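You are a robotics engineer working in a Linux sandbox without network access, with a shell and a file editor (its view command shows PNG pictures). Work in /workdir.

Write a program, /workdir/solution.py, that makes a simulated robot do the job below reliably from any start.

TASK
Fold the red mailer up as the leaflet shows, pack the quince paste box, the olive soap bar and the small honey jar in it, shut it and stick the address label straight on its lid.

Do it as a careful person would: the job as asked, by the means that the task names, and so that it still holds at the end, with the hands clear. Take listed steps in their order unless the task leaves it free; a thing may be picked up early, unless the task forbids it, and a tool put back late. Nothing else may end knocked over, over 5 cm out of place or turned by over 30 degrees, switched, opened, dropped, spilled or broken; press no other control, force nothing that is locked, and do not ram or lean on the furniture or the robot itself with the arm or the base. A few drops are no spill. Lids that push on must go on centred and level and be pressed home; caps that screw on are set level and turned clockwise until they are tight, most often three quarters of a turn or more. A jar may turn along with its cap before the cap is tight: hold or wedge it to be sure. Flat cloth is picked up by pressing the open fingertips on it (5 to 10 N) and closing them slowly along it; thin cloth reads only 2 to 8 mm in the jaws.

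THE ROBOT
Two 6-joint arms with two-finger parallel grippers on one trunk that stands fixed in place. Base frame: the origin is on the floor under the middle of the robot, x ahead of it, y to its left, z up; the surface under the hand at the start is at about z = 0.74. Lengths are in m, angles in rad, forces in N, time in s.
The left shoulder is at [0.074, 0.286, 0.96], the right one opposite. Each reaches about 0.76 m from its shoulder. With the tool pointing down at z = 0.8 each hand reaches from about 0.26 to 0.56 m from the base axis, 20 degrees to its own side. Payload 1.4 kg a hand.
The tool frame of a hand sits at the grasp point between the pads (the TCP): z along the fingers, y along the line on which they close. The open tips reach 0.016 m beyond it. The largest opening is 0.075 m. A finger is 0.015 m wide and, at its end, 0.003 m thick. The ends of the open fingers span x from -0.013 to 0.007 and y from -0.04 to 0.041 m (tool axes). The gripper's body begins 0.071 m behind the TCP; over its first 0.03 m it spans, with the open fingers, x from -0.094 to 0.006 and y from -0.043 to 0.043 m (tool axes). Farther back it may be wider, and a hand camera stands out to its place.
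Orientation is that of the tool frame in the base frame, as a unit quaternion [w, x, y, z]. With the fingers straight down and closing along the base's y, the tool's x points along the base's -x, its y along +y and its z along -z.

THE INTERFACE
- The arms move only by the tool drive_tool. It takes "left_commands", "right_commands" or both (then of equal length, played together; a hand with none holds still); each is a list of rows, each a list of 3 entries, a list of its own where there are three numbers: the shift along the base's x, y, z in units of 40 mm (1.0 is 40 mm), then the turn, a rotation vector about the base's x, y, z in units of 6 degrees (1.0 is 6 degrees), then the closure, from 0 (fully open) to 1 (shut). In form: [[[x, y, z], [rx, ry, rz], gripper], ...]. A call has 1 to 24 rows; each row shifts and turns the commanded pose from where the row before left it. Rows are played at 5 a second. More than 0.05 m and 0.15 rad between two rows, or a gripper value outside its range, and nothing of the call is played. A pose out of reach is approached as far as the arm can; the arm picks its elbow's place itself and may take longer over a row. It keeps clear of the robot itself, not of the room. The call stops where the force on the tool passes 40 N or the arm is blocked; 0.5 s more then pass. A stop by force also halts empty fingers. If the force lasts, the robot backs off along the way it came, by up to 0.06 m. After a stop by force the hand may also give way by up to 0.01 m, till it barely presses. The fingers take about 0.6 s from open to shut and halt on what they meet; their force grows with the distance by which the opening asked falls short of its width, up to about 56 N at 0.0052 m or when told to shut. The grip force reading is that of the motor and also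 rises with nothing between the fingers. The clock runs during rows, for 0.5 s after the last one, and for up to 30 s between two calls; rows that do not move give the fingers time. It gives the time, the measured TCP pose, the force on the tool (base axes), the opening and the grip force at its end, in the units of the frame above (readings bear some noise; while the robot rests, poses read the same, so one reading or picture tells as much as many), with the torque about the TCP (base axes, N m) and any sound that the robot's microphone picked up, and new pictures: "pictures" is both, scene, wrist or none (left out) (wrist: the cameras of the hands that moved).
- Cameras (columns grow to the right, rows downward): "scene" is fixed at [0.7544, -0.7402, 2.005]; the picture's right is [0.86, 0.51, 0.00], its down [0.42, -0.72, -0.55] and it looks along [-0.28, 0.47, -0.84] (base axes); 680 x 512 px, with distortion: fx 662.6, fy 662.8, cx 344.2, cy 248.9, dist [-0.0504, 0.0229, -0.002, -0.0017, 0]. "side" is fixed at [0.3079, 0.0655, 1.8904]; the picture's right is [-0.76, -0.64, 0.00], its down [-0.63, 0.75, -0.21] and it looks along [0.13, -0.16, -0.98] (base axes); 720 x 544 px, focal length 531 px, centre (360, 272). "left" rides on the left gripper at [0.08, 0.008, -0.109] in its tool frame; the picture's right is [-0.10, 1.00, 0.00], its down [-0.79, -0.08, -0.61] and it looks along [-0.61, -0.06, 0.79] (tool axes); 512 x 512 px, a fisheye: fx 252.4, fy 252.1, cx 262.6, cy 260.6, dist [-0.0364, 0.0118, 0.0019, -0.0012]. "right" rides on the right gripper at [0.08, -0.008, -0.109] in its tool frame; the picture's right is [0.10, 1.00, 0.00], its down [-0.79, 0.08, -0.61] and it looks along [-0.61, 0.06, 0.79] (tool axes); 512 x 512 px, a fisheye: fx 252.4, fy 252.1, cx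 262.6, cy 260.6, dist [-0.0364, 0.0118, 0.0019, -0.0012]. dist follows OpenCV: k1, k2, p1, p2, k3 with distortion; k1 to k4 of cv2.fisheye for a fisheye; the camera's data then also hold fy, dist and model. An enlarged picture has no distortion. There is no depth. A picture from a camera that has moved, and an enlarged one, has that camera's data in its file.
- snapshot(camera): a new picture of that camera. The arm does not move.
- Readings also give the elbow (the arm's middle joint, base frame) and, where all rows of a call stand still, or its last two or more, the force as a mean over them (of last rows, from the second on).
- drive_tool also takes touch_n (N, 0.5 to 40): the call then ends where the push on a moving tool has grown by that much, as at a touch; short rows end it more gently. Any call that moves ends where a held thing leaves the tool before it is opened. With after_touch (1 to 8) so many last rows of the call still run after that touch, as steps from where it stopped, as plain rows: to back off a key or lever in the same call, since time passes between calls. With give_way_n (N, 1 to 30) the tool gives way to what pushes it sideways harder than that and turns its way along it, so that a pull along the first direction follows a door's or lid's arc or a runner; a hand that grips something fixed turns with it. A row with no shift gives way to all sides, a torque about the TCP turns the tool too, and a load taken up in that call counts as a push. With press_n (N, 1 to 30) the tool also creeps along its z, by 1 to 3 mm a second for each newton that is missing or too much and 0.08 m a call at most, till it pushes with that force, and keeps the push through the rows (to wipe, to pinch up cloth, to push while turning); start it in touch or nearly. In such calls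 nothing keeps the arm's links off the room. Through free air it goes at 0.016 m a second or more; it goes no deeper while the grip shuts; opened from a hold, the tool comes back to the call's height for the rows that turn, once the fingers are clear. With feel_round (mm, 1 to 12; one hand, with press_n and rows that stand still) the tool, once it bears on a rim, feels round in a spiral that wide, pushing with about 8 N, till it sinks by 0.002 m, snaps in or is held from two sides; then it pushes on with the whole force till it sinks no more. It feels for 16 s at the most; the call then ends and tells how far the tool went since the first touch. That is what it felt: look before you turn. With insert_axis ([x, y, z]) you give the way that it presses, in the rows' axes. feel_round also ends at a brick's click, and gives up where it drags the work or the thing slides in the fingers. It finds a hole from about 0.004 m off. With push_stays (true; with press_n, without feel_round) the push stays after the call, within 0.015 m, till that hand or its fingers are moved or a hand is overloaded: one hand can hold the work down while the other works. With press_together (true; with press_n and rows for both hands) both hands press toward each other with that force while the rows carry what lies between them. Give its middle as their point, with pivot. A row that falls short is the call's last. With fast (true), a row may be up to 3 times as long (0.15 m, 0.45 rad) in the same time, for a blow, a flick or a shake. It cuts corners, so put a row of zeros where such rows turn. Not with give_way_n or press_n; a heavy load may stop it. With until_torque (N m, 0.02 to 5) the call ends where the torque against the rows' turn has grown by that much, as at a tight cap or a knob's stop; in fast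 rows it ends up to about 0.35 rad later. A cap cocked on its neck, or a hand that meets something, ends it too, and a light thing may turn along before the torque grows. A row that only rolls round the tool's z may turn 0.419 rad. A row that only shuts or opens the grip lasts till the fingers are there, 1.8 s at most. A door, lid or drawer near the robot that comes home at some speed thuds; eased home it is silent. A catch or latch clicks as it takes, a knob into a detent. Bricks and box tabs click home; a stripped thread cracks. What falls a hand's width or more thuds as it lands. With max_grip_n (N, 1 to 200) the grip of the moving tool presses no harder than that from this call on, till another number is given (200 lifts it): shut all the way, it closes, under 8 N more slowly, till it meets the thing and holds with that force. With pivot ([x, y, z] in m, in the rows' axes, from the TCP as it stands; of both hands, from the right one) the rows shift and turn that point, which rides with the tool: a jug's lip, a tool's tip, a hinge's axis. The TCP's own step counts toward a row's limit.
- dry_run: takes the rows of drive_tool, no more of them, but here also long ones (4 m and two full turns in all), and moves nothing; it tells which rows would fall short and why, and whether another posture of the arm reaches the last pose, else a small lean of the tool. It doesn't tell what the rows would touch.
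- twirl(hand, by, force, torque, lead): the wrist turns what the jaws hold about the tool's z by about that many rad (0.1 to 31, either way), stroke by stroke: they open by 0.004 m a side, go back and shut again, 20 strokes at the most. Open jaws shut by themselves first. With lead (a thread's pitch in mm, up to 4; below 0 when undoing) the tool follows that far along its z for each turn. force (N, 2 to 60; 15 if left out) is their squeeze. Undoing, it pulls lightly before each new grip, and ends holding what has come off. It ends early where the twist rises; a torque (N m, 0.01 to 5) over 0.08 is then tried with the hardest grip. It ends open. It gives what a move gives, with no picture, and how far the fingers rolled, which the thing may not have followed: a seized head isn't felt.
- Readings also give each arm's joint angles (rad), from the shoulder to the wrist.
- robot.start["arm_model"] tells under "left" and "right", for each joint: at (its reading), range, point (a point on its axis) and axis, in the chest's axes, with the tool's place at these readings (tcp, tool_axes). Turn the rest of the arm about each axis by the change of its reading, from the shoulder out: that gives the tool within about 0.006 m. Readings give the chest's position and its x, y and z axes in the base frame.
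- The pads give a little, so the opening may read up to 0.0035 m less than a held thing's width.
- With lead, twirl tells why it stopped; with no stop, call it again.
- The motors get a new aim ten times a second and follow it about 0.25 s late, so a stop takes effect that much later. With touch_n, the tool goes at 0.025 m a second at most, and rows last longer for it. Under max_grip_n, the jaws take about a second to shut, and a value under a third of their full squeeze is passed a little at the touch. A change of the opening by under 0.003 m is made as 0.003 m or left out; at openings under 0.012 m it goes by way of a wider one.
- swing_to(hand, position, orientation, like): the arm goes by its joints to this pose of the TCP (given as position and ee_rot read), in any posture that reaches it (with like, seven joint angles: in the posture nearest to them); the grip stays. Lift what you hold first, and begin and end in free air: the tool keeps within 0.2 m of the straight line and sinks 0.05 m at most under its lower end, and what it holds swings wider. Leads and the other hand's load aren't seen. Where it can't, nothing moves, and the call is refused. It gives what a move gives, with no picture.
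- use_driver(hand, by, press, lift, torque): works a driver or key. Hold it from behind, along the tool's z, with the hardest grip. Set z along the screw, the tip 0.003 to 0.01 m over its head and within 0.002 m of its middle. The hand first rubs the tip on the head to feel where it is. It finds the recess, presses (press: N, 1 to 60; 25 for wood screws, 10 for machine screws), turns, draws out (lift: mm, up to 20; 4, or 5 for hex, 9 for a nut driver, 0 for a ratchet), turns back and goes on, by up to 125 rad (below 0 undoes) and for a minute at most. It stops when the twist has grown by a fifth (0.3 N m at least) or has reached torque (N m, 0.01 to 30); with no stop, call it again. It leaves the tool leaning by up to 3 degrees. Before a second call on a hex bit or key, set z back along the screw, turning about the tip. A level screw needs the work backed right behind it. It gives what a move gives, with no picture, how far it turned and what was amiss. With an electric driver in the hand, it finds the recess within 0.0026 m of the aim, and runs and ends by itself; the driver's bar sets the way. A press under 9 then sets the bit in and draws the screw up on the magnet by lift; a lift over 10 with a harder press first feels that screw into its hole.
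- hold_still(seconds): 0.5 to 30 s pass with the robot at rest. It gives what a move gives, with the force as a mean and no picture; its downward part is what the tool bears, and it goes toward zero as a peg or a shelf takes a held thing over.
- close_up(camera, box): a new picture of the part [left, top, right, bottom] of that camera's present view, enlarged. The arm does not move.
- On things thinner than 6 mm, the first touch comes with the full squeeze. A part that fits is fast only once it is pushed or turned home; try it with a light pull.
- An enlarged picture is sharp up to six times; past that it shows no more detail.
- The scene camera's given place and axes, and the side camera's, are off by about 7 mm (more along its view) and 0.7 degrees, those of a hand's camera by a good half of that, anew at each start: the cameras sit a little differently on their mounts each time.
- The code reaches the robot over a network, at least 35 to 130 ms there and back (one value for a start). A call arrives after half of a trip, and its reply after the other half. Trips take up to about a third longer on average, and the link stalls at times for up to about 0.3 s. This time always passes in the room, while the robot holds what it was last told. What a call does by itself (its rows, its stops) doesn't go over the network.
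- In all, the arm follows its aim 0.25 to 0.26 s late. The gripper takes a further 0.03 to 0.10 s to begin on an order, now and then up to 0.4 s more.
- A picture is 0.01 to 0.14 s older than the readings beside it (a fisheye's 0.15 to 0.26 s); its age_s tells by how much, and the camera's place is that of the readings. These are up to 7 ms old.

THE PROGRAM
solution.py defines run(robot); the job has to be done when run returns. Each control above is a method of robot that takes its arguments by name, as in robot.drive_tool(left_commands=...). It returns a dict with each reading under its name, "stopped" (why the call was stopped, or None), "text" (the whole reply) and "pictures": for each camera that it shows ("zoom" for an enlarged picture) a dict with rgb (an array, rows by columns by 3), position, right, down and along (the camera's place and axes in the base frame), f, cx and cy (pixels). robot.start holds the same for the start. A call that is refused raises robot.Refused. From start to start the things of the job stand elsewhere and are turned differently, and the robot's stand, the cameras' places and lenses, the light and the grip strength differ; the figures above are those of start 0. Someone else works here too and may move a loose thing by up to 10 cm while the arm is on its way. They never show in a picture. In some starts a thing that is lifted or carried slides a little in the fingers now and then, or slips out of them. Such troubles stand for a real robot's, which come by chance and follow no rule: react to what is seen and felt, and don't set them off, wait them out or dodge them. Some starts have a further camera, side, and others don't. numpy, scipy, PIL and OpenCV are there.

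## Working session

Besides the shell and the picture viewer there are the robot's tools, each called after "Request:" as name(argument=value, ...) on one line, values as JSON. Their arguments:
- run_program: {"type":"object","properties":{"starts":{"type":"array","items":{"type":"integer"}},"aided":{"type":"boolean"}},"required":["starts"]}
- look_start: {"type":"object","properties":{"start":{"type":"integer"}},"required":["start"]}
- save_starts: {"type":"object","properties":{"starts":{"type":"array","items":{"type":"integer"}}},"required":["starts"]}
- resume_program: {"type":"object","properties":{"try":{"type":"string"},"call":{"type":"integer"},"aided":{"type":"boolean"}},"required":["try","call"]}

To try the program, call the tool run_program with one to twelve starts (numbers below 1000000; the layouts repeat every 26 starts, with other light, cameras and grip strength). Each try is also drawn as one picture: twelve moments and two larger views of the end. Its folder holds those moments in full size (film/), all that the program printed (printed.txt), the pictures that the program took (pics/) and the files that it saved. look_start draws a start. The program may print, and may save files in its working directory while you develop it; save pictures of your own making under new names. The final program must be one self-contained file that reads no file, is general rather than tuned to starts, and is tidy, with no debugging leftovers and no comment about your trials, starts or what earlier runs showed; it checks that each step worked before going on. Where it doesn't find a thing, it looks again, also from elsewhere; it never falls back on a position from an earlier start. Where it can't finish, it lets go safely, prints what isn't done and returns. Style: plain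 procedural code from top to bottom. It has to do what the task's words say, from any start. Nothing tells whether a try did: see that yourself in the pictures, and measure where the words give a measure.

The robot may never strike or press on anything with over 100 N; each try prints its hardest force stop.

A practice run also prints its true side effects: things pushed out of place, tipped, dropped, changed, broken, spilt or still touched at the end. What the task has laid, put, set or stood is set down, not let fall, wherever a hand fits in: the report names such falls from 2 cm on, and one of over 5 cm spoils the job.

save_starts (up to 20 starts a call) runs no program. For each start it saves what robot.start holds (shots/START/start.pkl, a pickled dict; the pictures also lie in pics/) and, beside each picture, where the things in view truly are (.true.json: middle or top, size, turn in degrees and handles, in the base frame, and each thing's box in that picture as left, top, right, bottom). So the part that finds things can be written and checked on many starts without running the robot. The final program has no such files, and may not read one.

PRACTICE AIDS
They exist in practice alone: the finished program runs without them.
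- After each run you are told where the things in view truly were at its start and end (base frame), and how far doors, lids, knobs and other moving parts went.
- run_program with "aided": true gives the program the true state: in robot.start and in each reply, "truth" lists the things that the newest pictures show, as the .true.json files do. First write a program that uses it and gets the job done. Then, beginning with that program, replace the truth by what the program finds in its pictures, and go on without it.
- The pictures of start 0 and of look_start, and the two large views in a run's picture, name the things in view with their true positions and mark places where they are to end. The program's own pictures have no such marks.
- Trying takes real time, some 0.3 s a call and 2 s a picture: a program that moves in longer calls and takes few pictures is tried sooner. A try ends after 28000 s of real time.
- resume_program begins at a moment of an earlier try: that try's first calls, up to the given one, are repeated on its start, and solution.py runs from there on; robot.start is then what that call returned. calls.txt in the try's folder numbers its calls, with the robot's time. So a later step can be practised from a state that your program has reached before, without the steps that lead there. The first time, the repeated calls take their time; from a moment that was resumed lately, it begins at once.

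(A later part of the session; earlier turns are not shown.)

View /tmp/m.png

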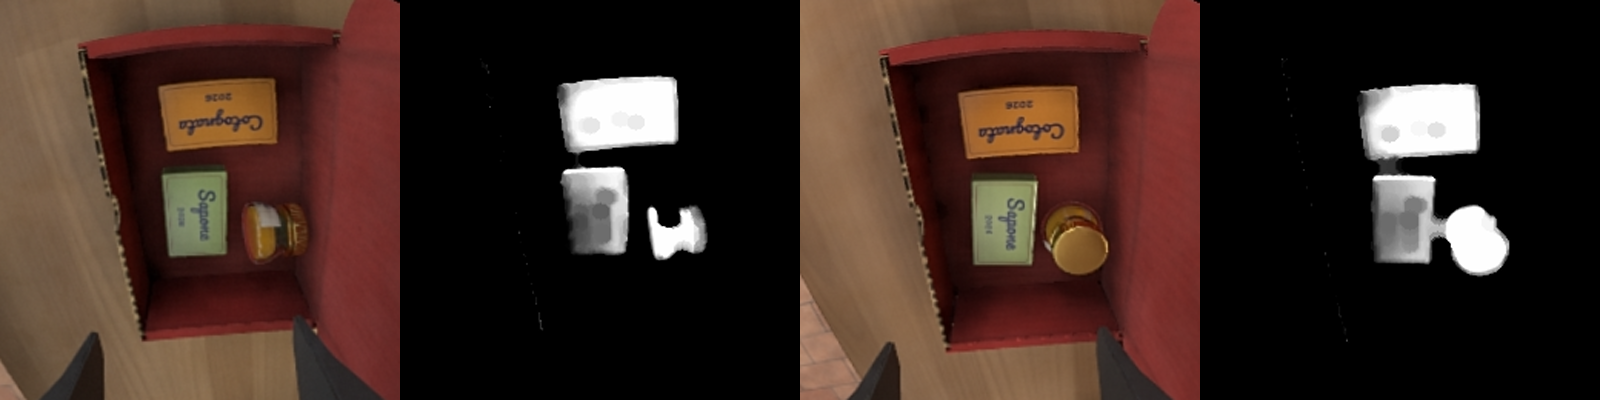

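```bash
cd /workdir; wc -l src/*; cat dev/inside2.py; grep -n "def lies_inside" -A70 src/d_goods.py
```

```text
   425 src/a_core.py
   383 src/b_vision.py
   141 src/c_flat.py
   247 src/d_goods.py
   537 src/e_fold.py
   224 src/f_shut.py
   179 src/g_label.py
    96 src/h_run.py
  2232 total
import sys,glob,pickle,json; sys.path.insert(0,'/workdir/dev')
from har import *
from multiprocessing import Pool
def pic(f): j=json.load(open(f[:-4]+'.json')); j['rgb']=cv2.imread(f)[:,:,::-1]; return j
ref=new_view(pic('/workdir/runs/127_start5246/pics/757_left.png'),1.)
base=pickle.load(open('/workdir/runs/121_start5229/ck_packed.pkl','rb'))['mailer']
def one(D):
    fs=sorted(glob.glob(D+'/pics/*_left.png'),key=lambda f:int(f.split('/')[-1].split('_')[0])); gains=np.median([white_balance(pic(f)) for f in fs[:5]],0); out=''; 
    near=[f for f in fs if np.linalg.norm(np.array(json.load(open(f[:-4]+'.json'))['position'])-ref['p'])<.07 and np.abs(np.array(json.load(open(f[:-4]+'.json'))['along'])-ref['R'][:,2]).max()<.15]
    for f in near:
        v=new_view(pic(f),gains); S['mailer']=climb(outline_score([v]),base,np.r_[.02,.02,5,np.zeros(16)],4)[0]; G=list(GOODS); out+=' '
        for i,g in enumerate(G): S['packed']=G[:i]; out+='QSJ'[i] if P.lies_inside(v,g) else '-'
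    return D[-4:],out
R=Pool(8).map(one,sum([sorted(glob.glob(f'/workdir/runs/{a}_*')) for a in sys.argv[1:]],[]))
print(len(R),[r for r in R if r[1]!=' Q-- QS- QSJ'])
```

```bash
cd /workdir; cat src/d_goods.py
```

```text
# ---------------------------------------------------------------- room on the table

# The room that each thing takes up about its place (mm): the label's is its own and its feeder's.
BLOCKS = {QUINCE: [((-35, -23, 0), (35, 23, 18))], SOAP: [((-33, -21, 0), (33, 21, 18))], JAR: [((-22, -22, 0), (22, 22, 38))],
          LABEL: [((-43, -30, 70), (0, 30, 78)), ((-19, -60, 0), (99, 60, 78))]}
# For each stage: where the mailer lies, the farthest it may move left, a disc (y, radius) and oblongs that must be clear.
ROOMS = dict(flat=((0.4, 0.0), 0.09, (0.055, 0.285), ((-0.03, -0.255), (0.125, 0.365))),
             ears=((0.465, 0.04), 0.12, (0, 0.25), ((-0.05, -0.275), (0.09, 0.295)), ((0, -0.255), (0.2, 0))),
             wall=((0.465, 0.04), 0.2, (0, 0), ((-0.05, -0.37), (0.09, 0))),
             shut=((0.415, 0.02), 0.06, (0, 0.2), ((-0.12, -0.23), (0.06, 0.25))))


def room_gap(stage, where, points):
    """How far points lie outside the room that a stage of the work needs."""
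    (ahead, radius), *oblongs = ROOMS[stage][2:]
    local = points[:, :2] - where
    return min((np.linalg.norm(local - (0, ahead), axis=1) - radius).min(),
               *(np.maximum(low - local, local - high).max(1).min() for low, high in oblongs))


def plan_stages():
    """Chooses for each stage where the mailer is to lie, clear of the label's feeder."""
    x, y, yaw = S['things'][LABEL]
    outline = np.vstack([along_outline(oblong(*(high - low)[:2]) + (low + high) / 2, 15)[0] for low, high in np.array(BLOCKS[LABEL])])
    outline = outline * MM @ about(Z, yaw).T + vec(x, y, 0)
    S['stages'] = {}
    for stage, (where, limit, *_) in ROOMS.items():
        where = vec(*where)
        while room_gap(stage, where, outline) < 0.02 and where[1] < limit:
            where[1] += 0.005
        S['stages'][stage] = where


def in_the_way(name, place, grown=0.0):
    return any(room_gap(stage, where, footprint(name, place, grown)) < 0.005 for stage, where in S['stages'].items())


def gap_to_others(name, points):
    """How near points come to the other things on the table."""
    gaps = [1.0]
    for other, (x, y, yaw) in S['things'].items():
        local = (points - vec(x, y, TABLE)) @ about(Z, yaw) / MM
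        for low, high in BLOCKS[other] if other != name else ():
            gaps.append(np.linalg.norm(np.maximum(np.maximum(low - local, local - high), 0), axis=1).min() * MM)
    return min(gaps)


def hand_points(point):
    """Points on the fingers, the body and the camera of a hand at a way point."""
    half, levels = 37.5 * (1 - point['grip']), vec(-71, -55, -40, 14)
    fingers = [(x, side * (half + np.interp(z, levels, (22, 20, 15, 3))), z) for z in range(-70, 15, 12)
               for x in np.linspace(np.interp(z, levels, (-100, -97, -60, -9)), 6, 4) for side in (-1, 1)]
    body = [(x, y, -71) for x in (-94, -44, 6) for y in (-60, 0, 60)]
    camera = [(x, y, z) for x in (62, 100) for y in (-22, 22) for z in (-100, -140)]
    return point['p'] + (np.array(fingers + body + camera) * MM - point['at']) @ point['R'].T


def ease(hand, name, *points):
    """The room (degrees or mm) that way points leave to the arm's joints and to things but this one; below 0: too little."""
    room = min(12, min(gap_to_others(name, hand_points(point)) for point in points) / MM - 7)
    for point in points:
        if room >= 0:
            room = min(room, margin(hand, point['p'], point['R'], point['at']) - 3)
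    return room


# ---------------------------------------------------------------- finding and handling the goods

GOODS = {QUINCE: dict(slot=(-43, 4, 90), lean=32, opening=75, squeeze=8, reads=44),
         SOAP: dict(slot=(26, -19, 0), lean=10, opening=75, squeeze=8, reads=42),
         JAR: dict(slot=(37, 29, 90), lean=40, opening=62, squeeze=14, reads=36)}
SURVEYS = (0.44, 0.33), (0.33, 0.38), (0.58, 0.3), (0.42, 0.05)


def top_of(name, place):
    return vec(place[0], place[1], TABLE + THINGS[name]['levels'][-1] * MM)


def look_at(hand, target, far):
    """A picture of a point, from about so far."""
    points = [gaze(target, down(azimuth(hand, target) + yaw, lean), far + more)
              for more in (0, 0.06, 0.12) for lean in (15, 0, 30, 45, -15, -30) for yaw in (0, -40, 40)]
    for point in points:
        if ease(hand, None, point) > 1:
            go_to({hand: point}, rest=2)
            return photograph(hand)
    return photograph(hand)


def find(name):
    """Looks for a thing where it was last seen, then all over its side of the table, and measures it from near by."""
    hand = THINGS[name]['hand']
    for survey in (None,) + SURVEYS * 2:
        place = S['things'].get(name)
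        if survey:
            near = vec(survey[0], -survey[1] * OUT[hand], TABLE)
            view = look_at(hand, near, 0.42)
            place = seek(view, name, near, 0.3)
            S['edges'].setdefault(hand, table_edge(view, OUT[hand]))
        for _ in range(2):
            if place is not None:
                before, place = place, seek(look_at(hand, top_of(name, place), 0.21), name, place, 0.12)
                if place is not None and np.linalg.norm((place - before)[:2]) < 0.03:
                    S['things'][name] = place
                    return place
    raise Trouble(f'the {name} is not found')


def grasp_point(name, place, lean, height=0.0, opening=None):
    """The hand at a thing, or so many mm over it, with its back toward the place's bearing."""
    level = max(4, THINGS[name]['levels'][-1] - 24) + height
    p = vec(*(place[:2] - 0.003 * heading(place[2])), TABLE + level * MM)
    return way_point(p, down(place[2], lean), closure(GOODS[name]['opening'] if opening is None else opening), 0 * Z, corner(lean))


def grasp_ease(name, place, lean):
    return ease(THINGS[name]['hand'], name, grasp_point(name, place, lean), grasp_point(name, place, lean, 60))


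def choose_grasp(name, place, leans):
    """The hand's bearing and lean for picking a thing up, or None."""
    if name == JAR:
        yaws = [(azimuth('right', top_of(name, place)) + skew, abs(skew) / 30) for skew in range(-105, 106, 15)]
    else:
        yaws = [(place[2] + end + skew, abs(skew) / 2) for end in (0, 180) for skew in (0, -10, 10, -20, 20)]
    options = [(grasp_ease(name, vec(*place[:2], yaw), lean), cost + lean / 30, yaw, lean) for yaw, cost in yaws for lean in leans]
    options = [(room - cost, yaw, lean) for room, cost, yaw, lean in options if room >= 0]
    return max(options)[1:] if options else None


def holds(name):
    return abs(width(THINGS[name]['hand']) / MM - GOODS[name]['reads'] - 1.5) < 7


def pick_up(name, leans):
    """Lifts a thing a little. Returns the hand's lean, or None if no grasp with such a lean reaches it."""
    hand = THINGS[name]['hand']
    for _ in range(5):
        place = find(name)
        grasp = choose_grasp(name, place, leans)
        if grasp is None:
            return None
        yaw, lean = grasp
        go_to({hand: grasp_point(name, vec(*place[:2], yaw), lean, 60)}, rest=2)
        seen = seek(photograph(hand), name, place, 0.03)
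        if seen is None or np.linalg.norm((seen - place)[:2]) > 0.012 or abs(wrap(seen[2] - place[2], 180)) > 8:
            continue
        at = lambda height, opening=None: grasp_point(name, vec(*seen[:2], yaw), lean, height, opening)
        follow({hand: [at(THINGS[name]['levels'][-1] * 0.4 + 20)]}, rest=0)
        settle(hand)
        follow({hand: [at(0)]}, speed=0.06)
        follow({hand: [at(0, 0)]}, rest=4, max_grip_n=GOODS[name]['squeeze'])
        if holds(name):
            follow({hand: [at(25, 0)]}, speed=0.08)
            if holds(name):
                S.update(carried=name, taken=(vec(*seen[:2], yaw), lean))
                return lean
        follow({hand: [way_point(grip=at(0)['grip']), at(70)]}, max_grip_n=200)
    raise Trouble(f'the {name} cannot be picked up')


def set_down(name, place, lean, floor=0.0):
    """Lowers the held thing from close over a place, lets it go and lifts the hand off it."""
    hand = THINGS[name]['hand']
    at = lambda height, opening=0: grasp_point(name, place, lean, floor + height, opening)
    settle(hand)
    follow({hand: [at(0), {**at(0), 'push': -1.5 * Z}]}, speed=0.04, rest=2, carrying=True)
    opening = THINGS[name]['size'][1] + 11
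    follow({hand: [at(0, opening)]}, rest=2, max_grip_n=200)
    S['carried'] = None
    follow({hand: [at(45, opening)]}, rest=0)


def put_back():
    """Sets the carried thing down where it was taken, if it is still in the fingers."""
    name, (place, lean) = S['carried'], S['taken']
    hand = THINGS[name]['hand']
    if holds(name):
        follow({hand: [way_point(vec(*tip(hand)[:2], TABLE + 0.12), push=0 * Z)]}, rest=0, carrying=True)
        follow({hand: route(hand, grasp_point(name, place, lean, 105, 0)) + [grasp_point(name, place, lean, 20, 0)]}, carrying=True)
        set_down(name, place, lean)
        S['things'][name] = place
    S['carried'] = None


def choose_parking(name, lean):
    """A free place for the held thing, out of the way, and if there is one, where the grasp for packing reaches it."""
    hand, now = THINGS[name]['hand'], S['things'][name]
    nearest = min([0.375] + [place[0] for other, place in S['things'].items() if other != LABEL])
    places = [vec(x, -y * OUT[hand], yaw * OUT[hand]) for x in np.arange(nearest, 0.63, 0.025)
              for y in np.arange(0.3, max(0.49, S['edges'][hand] - 0.05), 0.02) for yaw in (0, -30, -60, 30)]
    places.sort(key=lambda place: np.linalg.norm((place - now)[:2]) + abs(place[2]) / 600)
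    both = lean, GOODS[name]['lean']
    for least, gap, leans in (6, 0.035, both), (0, 0.035, both), (0, 0.015, both), (0, 0.015, [lean]):
        for place in places:
            if not in_the_way(name, place, 8) and gap_to_others(name, footprint(name, place)) > gap and \
                    all(grasp_ease(name, place, each) >= least for each in leans):
                return place
    raise Trouble(f'there is no free place for the {name}')


def outward(hand, p, least=0.0):
    """The hand's attitude for touching a point, leaning out as far as the reach needs, and its lowest point then."""
    lean = np.clip((distance(hand, p) - 0.39) / 0.0042, least, 45)
    return down(azimuth(hand, p), lean), corner(lean)


def touch_down(p, press, at=TIP):
    """Way points that land a point of the hand softly and then press with it."""
    return [way_point(p + lift * Z, at=at) for lift in (0.02, 0.011, 0.005, 0)] + \
           [way_point(push=-share * press * Z, at=at) for share in ((0.2, 0.5, 1) if press > 5 else (1,))]


def press_on(hand, p, R, press, at=TIP, height=0.06):
    """Brings the shut fingers down on a point and keeps pressing."""
    travel(hand, p + height * Z, R, 1, at)
    move(hand, p + 0.02 * Z, at=at)
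    settle(hand, within=0.002)
    follow({hand: touch_down(p, press, at)[1:]})


def slide(hand, p, shift):
    """Presses on a flat thing at a point and draws it along; the fingers slip, so they go farther."""
    end = p + 1.4 * shift
    R, at = outward(hand, max(p, end, key=lambda point: distance(hand, point)))
    press_on(hand, p, R, 4, at)
    follow({hand: [way_point(push=2.2 * unit(shift) - 4 * Z, at=at), way_point(end, at=at)]}, speed=0.08)
    follow({hand: [way_point(tip(hand, at), push=0 * Z, at=at), way_point(tip(hand, at) + 0.06 * Z, at=at)]}, rest=0)


def park(name):
    """Moves a thing out of the way, to where it is easy to take."""
    hand = THINGS[name]['hand']
    lean = pick_up(name, (0, 15, 30, 45))
    start = top_of(name, S['things'][name])
    if lean is None:
        return slide(hand, start, 0.06 * unit(vec(0.4, -0.36 * OUT[hand], start[2]) - start))
    place = choose_parking(name, lean)
    between = np.linspace(vec(*start[:2], TABLE + 0.06), vec(*place[:2], TABLE + 0.06), 20)
    height = 25 if gap_to_others(name, between) > 0.1 or hand == 'left' else 100
    follow({hand: [way_point(tip(hand) + (height - 25) * MM * Z)]}, rest=0, carrying=True)
    follow({hand: route(hand, grasp_point(name, place, lean, height, 0)) + [grasp_point(name, place, lean, 20, 0)]}, rest=0,
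           carrying=True)
    set_down(name, place, lean)
    S['things'][name] = place
```

```bash
cd /workdir; grep -n "lies_inside" src/*; cat src/f_shut.py
```

```text
src/f_shut.py:10:def lies_inside(view, name):
src/f_shut.py:25:            if lies_inside(photograph('left'), name):


# ---------------------------------------------------------------- packing

def slot_of(name):
    x, y, yaw = GOODS[name]['slot']
    return vec(*spot(x, y)[:2], S['mailer'][2] + yaw)


def lies_inside(view, name):
    """Whether a view shows a thing in the box beside those packed before it."""
    others = []
    for thing in S['packed'] + [name]:
        place = seek(view, thing, spot(0, 0), 0.085, 3, others)
        others.append((thing, slot_of(thing) if place is None else place))
    return place is not None


def look_inside(name):
    """Notes whether a thing lies in the box, looking from one side and if need be from another."""
    for attitude in held(0, 10), held(40, 15, 10), held(70, 25):
        if name not in S['packed']:
            travel('left', at_side('left', 120, -40, 170), held(0, 10), 0)
            go_to({'left': gaze(spot(0, -20), attitude, 0.28)}, rest=2)
            if lies_inside(photograph('left'), name):
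                S['packed'].append(name)
    stow('left')


def pack(name):
    """Carries a thing in from the side, under the height of the lid, and sets it down in its slot."""
    hand, (x, y, _) = THINGS[name]['hand'], GOODS[name]['slot']
    if name not in S['things']:
        look_inside(name)
        return name in S['packed'] or find(name)
    lean = pick_up(name, [GOODS[name]['lean']])
    if lean is None:
        park(name)
        return stow(hand)
    del S['things'][name]
    over = lambda p, height, opening=0: grasp_point(name, vec(*p[:2], slot_of(name)[2]), lean, height, opening)
    gate, rim = at_side(hand, 225, -35, 0), spot(x, min(y, 0) - 10)
    follow({hand: [way_point(tip(hand) + 0.075 * Z)]}, rest=0, carrying=True)
    follow({hand: route(hand, over(gate, 105)) + [over(rim, 105)]}, speed=0.15, rest=0, carrying=True)
    if not holds(name):
        raise Balked(f'the {name} has slipped')
    follow({hand: [over(slot_of(name), 63), over(slot_of(name), 33)]}, speed=0.08, rest=0, carrying=True)
    set_down(name, slot_of(name), lean, 3)
    follow({hand: [over(rim, 105, 55), over(gate, 105, 55)]}, speed=0.15, rest=0)
    observe()


# ---------------------------------------------------------------- shutting the lid
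# gape is the lid's angle from shut.

HINGE = vec(0, 62.5, 64.5)


def gape():
    return 180 - angle('back') - angle('lid')


def lid_axes(gape):
    """The way along the lid from its hinge, and its inner normal."""
    return vec(0, *heading(180 - gape)), vec(0, *heading(270 - gape))


def wing_axes(gape, wing, up, out):
    """A point of a wing, so far from the lid's hinge and from its own crease; the ways along and out from the crease; its normal."""
    (along, inner), (c, s) = lid_axes(gape), heading(wing)
    return HINGE + 87 * X + up * along + out * (c * X + s * inner), along, c * X + s * inner, c * inner - s * X


def on_rim(hand, s, z, press=0.0):
    return way_point(at_side(hand, s, -28, z), mirrored(hand, 0, 18, 55), closure(40), -press * Z, corner(18) + OUT[hand] * 0.02 * Y)


def let_go_of_rim():
    hand, S['holder'] = S['holder'], None
    if hand:
        follow({hand: [on_rim(hand, 82, 61), on_rim(hand, 82, 75), on_rim(hand, 86, 95), on_rim(hand, 170, 110)]}, speed=0.1, rest=0)
        stow(hand)


def hold_rim(hand):
    """Holds the box down with the open jaws astride a side wall."""
    if S['holder'] != hand:
        if S['holder']:
            let_go_of_rim()
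            observe()
        go_to({hand: on_rim(hand, 150, 110)})
        follow({hand: [on_rim(hand, 90, 95), on_rim(hand, 86, 66), on_rim(hand, 82, 60), on_rim(hand, 82, 60, 16)]}, speed=0.1)
        S['holder'] = hand
        observe({'lid': angle('lid')})


def on_wing(hand, gape, wing, opening, back=0.0, moment=0.0):
    """The jaws on both faces of a wing, or drawn back from there."""
    p, along, out, normal = wing_axes(gape, wing, 82, 38)
    axis = heading(50) @ (along, out)
    R = tool_axes(side_way(hand, -axis), side_way(hand, normal))
    R = R @ about(Z, 180 * (R[:, 0] @ side_way(hand, out) < 0))
    return way_point(at_side(hand, *p + back * axis), R, closure(opening), 0 * Z,
                     twist=moment * cross(side_way(hand, out), side_way(hand, normal)))


def pinch(hand, open_point, shut_point):
    follow({hand: [open_point]}, speed=0.1)
    follow({hand: [shut_point]}, rest=3)
    if not 0.001 < width(hand) < 0.007:
        raise Balked('the flap is not in the fingers')


def crease_wing(hand):
    hold_rim(OTHER[hand])
    now = gape(), angle(hand + ' wing')
    go_to({hand: on_wing(hand, *now, 55, 50)})
    pinch(hand, on_wing(hand, *now, 55), on_wing(hand, *now, 0))
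    follow({hand: [on_wing(hand, 88, wing, 0, 0, 0.2) for wing in (15, 30, 50, 70, 90, 110, 122, 130) if wing > now[1]]},
           speed=0.18, rest=15)
    follow({hand: [on_wing(hand, 88, wing, 0) for wing in (110, 90, 74)]}, speed=0.18, rest=0)
    follow({hand: [on_wing(hand, 88, 72, 30), on_wing(hand, 88, 70, 30, 50), on_wing(hand, 88, 55, 30, 70)]}, speed=0.15, rest=0)
    observe({hand + ' wing': 72, 'lid': -5})


def on_tuck(gape, tuck, opening, back=0.0, moment=0.0, press=0.0):
    """The right hand's jaws on both faces of the tuck flap, or drawn back from there."""
    out, normal = lid_axes(gape - tuck)
    axis = heading(38) @ (out, X)
    R = tool_axes(way(*-axis), way(*normal))
    R = R @ about(Z, 180 * (R[:, 0] @ way(*heading(-52) @ (out, X)) > 0))
    return way_point(spot(*HINGE + 119.7 * lid_axes(gape)[0] + 36 * out + 15 * X + back * axis), R, closure(opening), -press * Z,
                     twist=moment * way(1, 0))


def crease_tuck():
    """Bends the tuck flap far over, then brings the lid forward by it."""
    hold_rim('left')
    now = gape(), angle('tuck')
    go_to({'right': on_tuck(*now, 55, 50)})
    pinch('right', on_tuck(*now, 55), on_tuck(*now, 0))
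    follow({'right': [on_tuck(gape, tuck, 0, moment=0.25) for gape, tuck in ((98, 25), (101, 45), (105, 68), (110, 90), (116, 110))
                      if tuck > now[1]]}, speed=0.15, rest=15)
    follow({'right': [on_tuck(100, 80, 0), on_tuck(88, 62, 0)]}, speed=0.15, rest=0)
    let_go_of_rim()
    follow({'right': [on_tuck(78, 60, 0, press=2), on_tuck(66, 58, 0, press=4)]}, rest=12)
    follow({'right': [on_tuck(77, 60, 0), on_tuck(78, 60, 40), on_tuck(78, 60, 40, 70)]}, speed=0.15, rest=0)
    stow('right')
    observe({'tuck': 60, 'lid': 7})


def astride_wing(hand, gape, wing, push=0.0, press=0.0, off=0.0, up=0.0):
    """The open jaws astride the edge between lid and wing: one finger on the lid, the other on the wing."""
    (c, s), (u, v) = heading(np.interp(gape, (25, 80), (10, 60))), heading(np.interp(gape, (40, 80), (44, 55)))
    (p, along, _, normal), inner = wing_axes(gape, wing, 85, 39 * v), lid_axes(gape)[1]
    R = tool_axes(side_way(hand, -c * (v * X - u * inner) - s * along), side_way(hand, u * X + v * inner))
    R = R @ about(Z, 180 * (R[:, 0] @ side_way(hand, along) < 0))
    return way_point(at_side(hand, *p - 1.5 * normal + off * X - up * inner), R, closure(40), side_way(hand, press * inner - push * X),
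                     TIP + np.sign(R[:, 1] @ side_way(hand, X)) * 0.02 * Y)


def enter_wings():
    """Both hands squeeze the wings in and bring the lid down till they are well inside the side walls."""
    both = lambda *steps: {hand: [astride_wing(hand, *step) for step in steps] for hand in HANDS}
    start = gape()
    go_to({hand: astride_wing(hand, start, 74, off=45, up=8) for hand in HANDS})
    follow(both((start, 74, 0, 0, 8, 8), (start, 74, 0, 0.3, 2)), speed=0.08)
    follow(both((start, 96, 2.5, 0.5)), speed=0.06, rest=3)
    follow(both(*[(gape, 96, 2.5, 1.5) for gape in np.linspace(start, 45, 4)[1:]]), speed=0.06, rest=3)
    follow(both((35, 96, 2.5, 2), (24, 94, 2.5, 2.5)), speed=0.06, rest=3)
    follow(both((24, 90, 0, 2.5)), rest=25)
    follow(both((35, 90, 0, 0, 5, 5), (40, 90, 0, 0, 45, 40)), speed=0.1, rest=0)
    S['mailer'][:2] += way(0, -0.02)[:2]
    stow(*HANDS)
    observe({'lid': 38, 'left wing': 87, 'right wing': 87})


def behind_box(y=70, z=52, push=0.0, x=10):
    return way_point(spot(x, y, z), held(180, 50, 5), 1, way(0, -push), corner(38))


def astride_tuck(gape, tuck, out, opening, off=0.0, push=0.0, x=-8):
    """One finger on the tuck flap, pushing toward the lid's hinge, the other over the lid."""
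    along, normal = lid_axes(gape - tuck)
    p = HINGE + 119.7 * lid_axes(gape)[0] + out * along - (2 + off) * normal + x * X
    return way_point(spot(*p), held(0, 28, 30), closure(opening), way(*push * unit(HINGE + x * X - p)), corner(28) - opening / 2 * MM * Y)


def on_lid(gape, opening, roll, press=0.0, up=0.0):
    along, inner = lid_axes(gape)
    return way_point(spot(*HINGE + 92 * along - (1.5 + up) * inner - 8 * X), held(0, 28, roll), closure(opening), way(*press * inner),
                     corner(28) + opening / 2 * MM * Y)


def shut_lid():
    """With the right hand behind the box, the left steers the tuck flap in behind the front wall and presses the lid home."""
    start, tuck, lag = gape(), angle('tuck'), 0 * Z
    go_to({'right': behind_box(100, 120, x=150)})
    follow({'right': [behind_box(90, 70), behind_box(80), behind_box(71)]}, speed=0.1)
    go_to({'left': astride_tuck(start, tuck, 36, 48, 40, x=-140)})
    follow({'left': [astride_tuck(start, tuck, 36, 48, 35), astride_tuck(start, tuck, 36, 48, 8)]})
    stop, origin = behind_box(), S['mailer'][:2].copy()
    for *shape, push in ((start - 4, 66, 37, 48, 0.5), (43, 78, 37, 46, 1.5), (40, 90, 36, 44, 2.5), (38, 101, 35, 41, 3),
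                         (35, 111, 33, 38, 3.5), (33, 114, 32, 36, 3.5), (26, 114, 32, 36, 3.5), (20, 113, 32, 36, 3.5),
                         (16, 112, 32, 36, 3.5)):
        point = astride_tuck(*shape, push=push)
        follow({'left': [{**point, 'p': point['p'] + lag}], 'right': [{**stop, 'push': way(0, -push)}]}, speed=0.06)
        lag = np.clip(lag - 0.7 * (tip('left', point['at']) - point['p']), -0.02, 0.02)
        S['mailer'][:2] = origin + (tip('right', stop['at']) - stop['p']) @ way(0, 1) * way(0, 1)[:2]
    follow({'left': [on_lid(16, 40, 20, 2), on_lid(15, 52, 3, 2.5)], 'right': [behind_box(), behind_box(85)]}, speed=0.06)
    follow({'left': [on_lid(8, 60, 3, 4)], 'right': [behind_box(95, 90)]}, speed=0.06)
    follow({'left': [on_lid(0, 70, 3, 6), on_lid(0, 70, 3, 14)]}, speed=0.06, rest=25)
    follow({'left': [on_lid(0, 70, 3), on_lid(0, 70, 3, 0, 70)], 'right': [behind_box(100, 130, x=100)]}, speed=0.1, rest=0)
    stow(*HANDS)
    observe({'lid': 90, 'tuck': 88})
    if gape() < 14:
        S['mailer'][SLOT['lid']] = 180 - angle('back')


def lower_lid():
    if gape() < 61:
        shut_lid()
    else:
        enter_wings()
```

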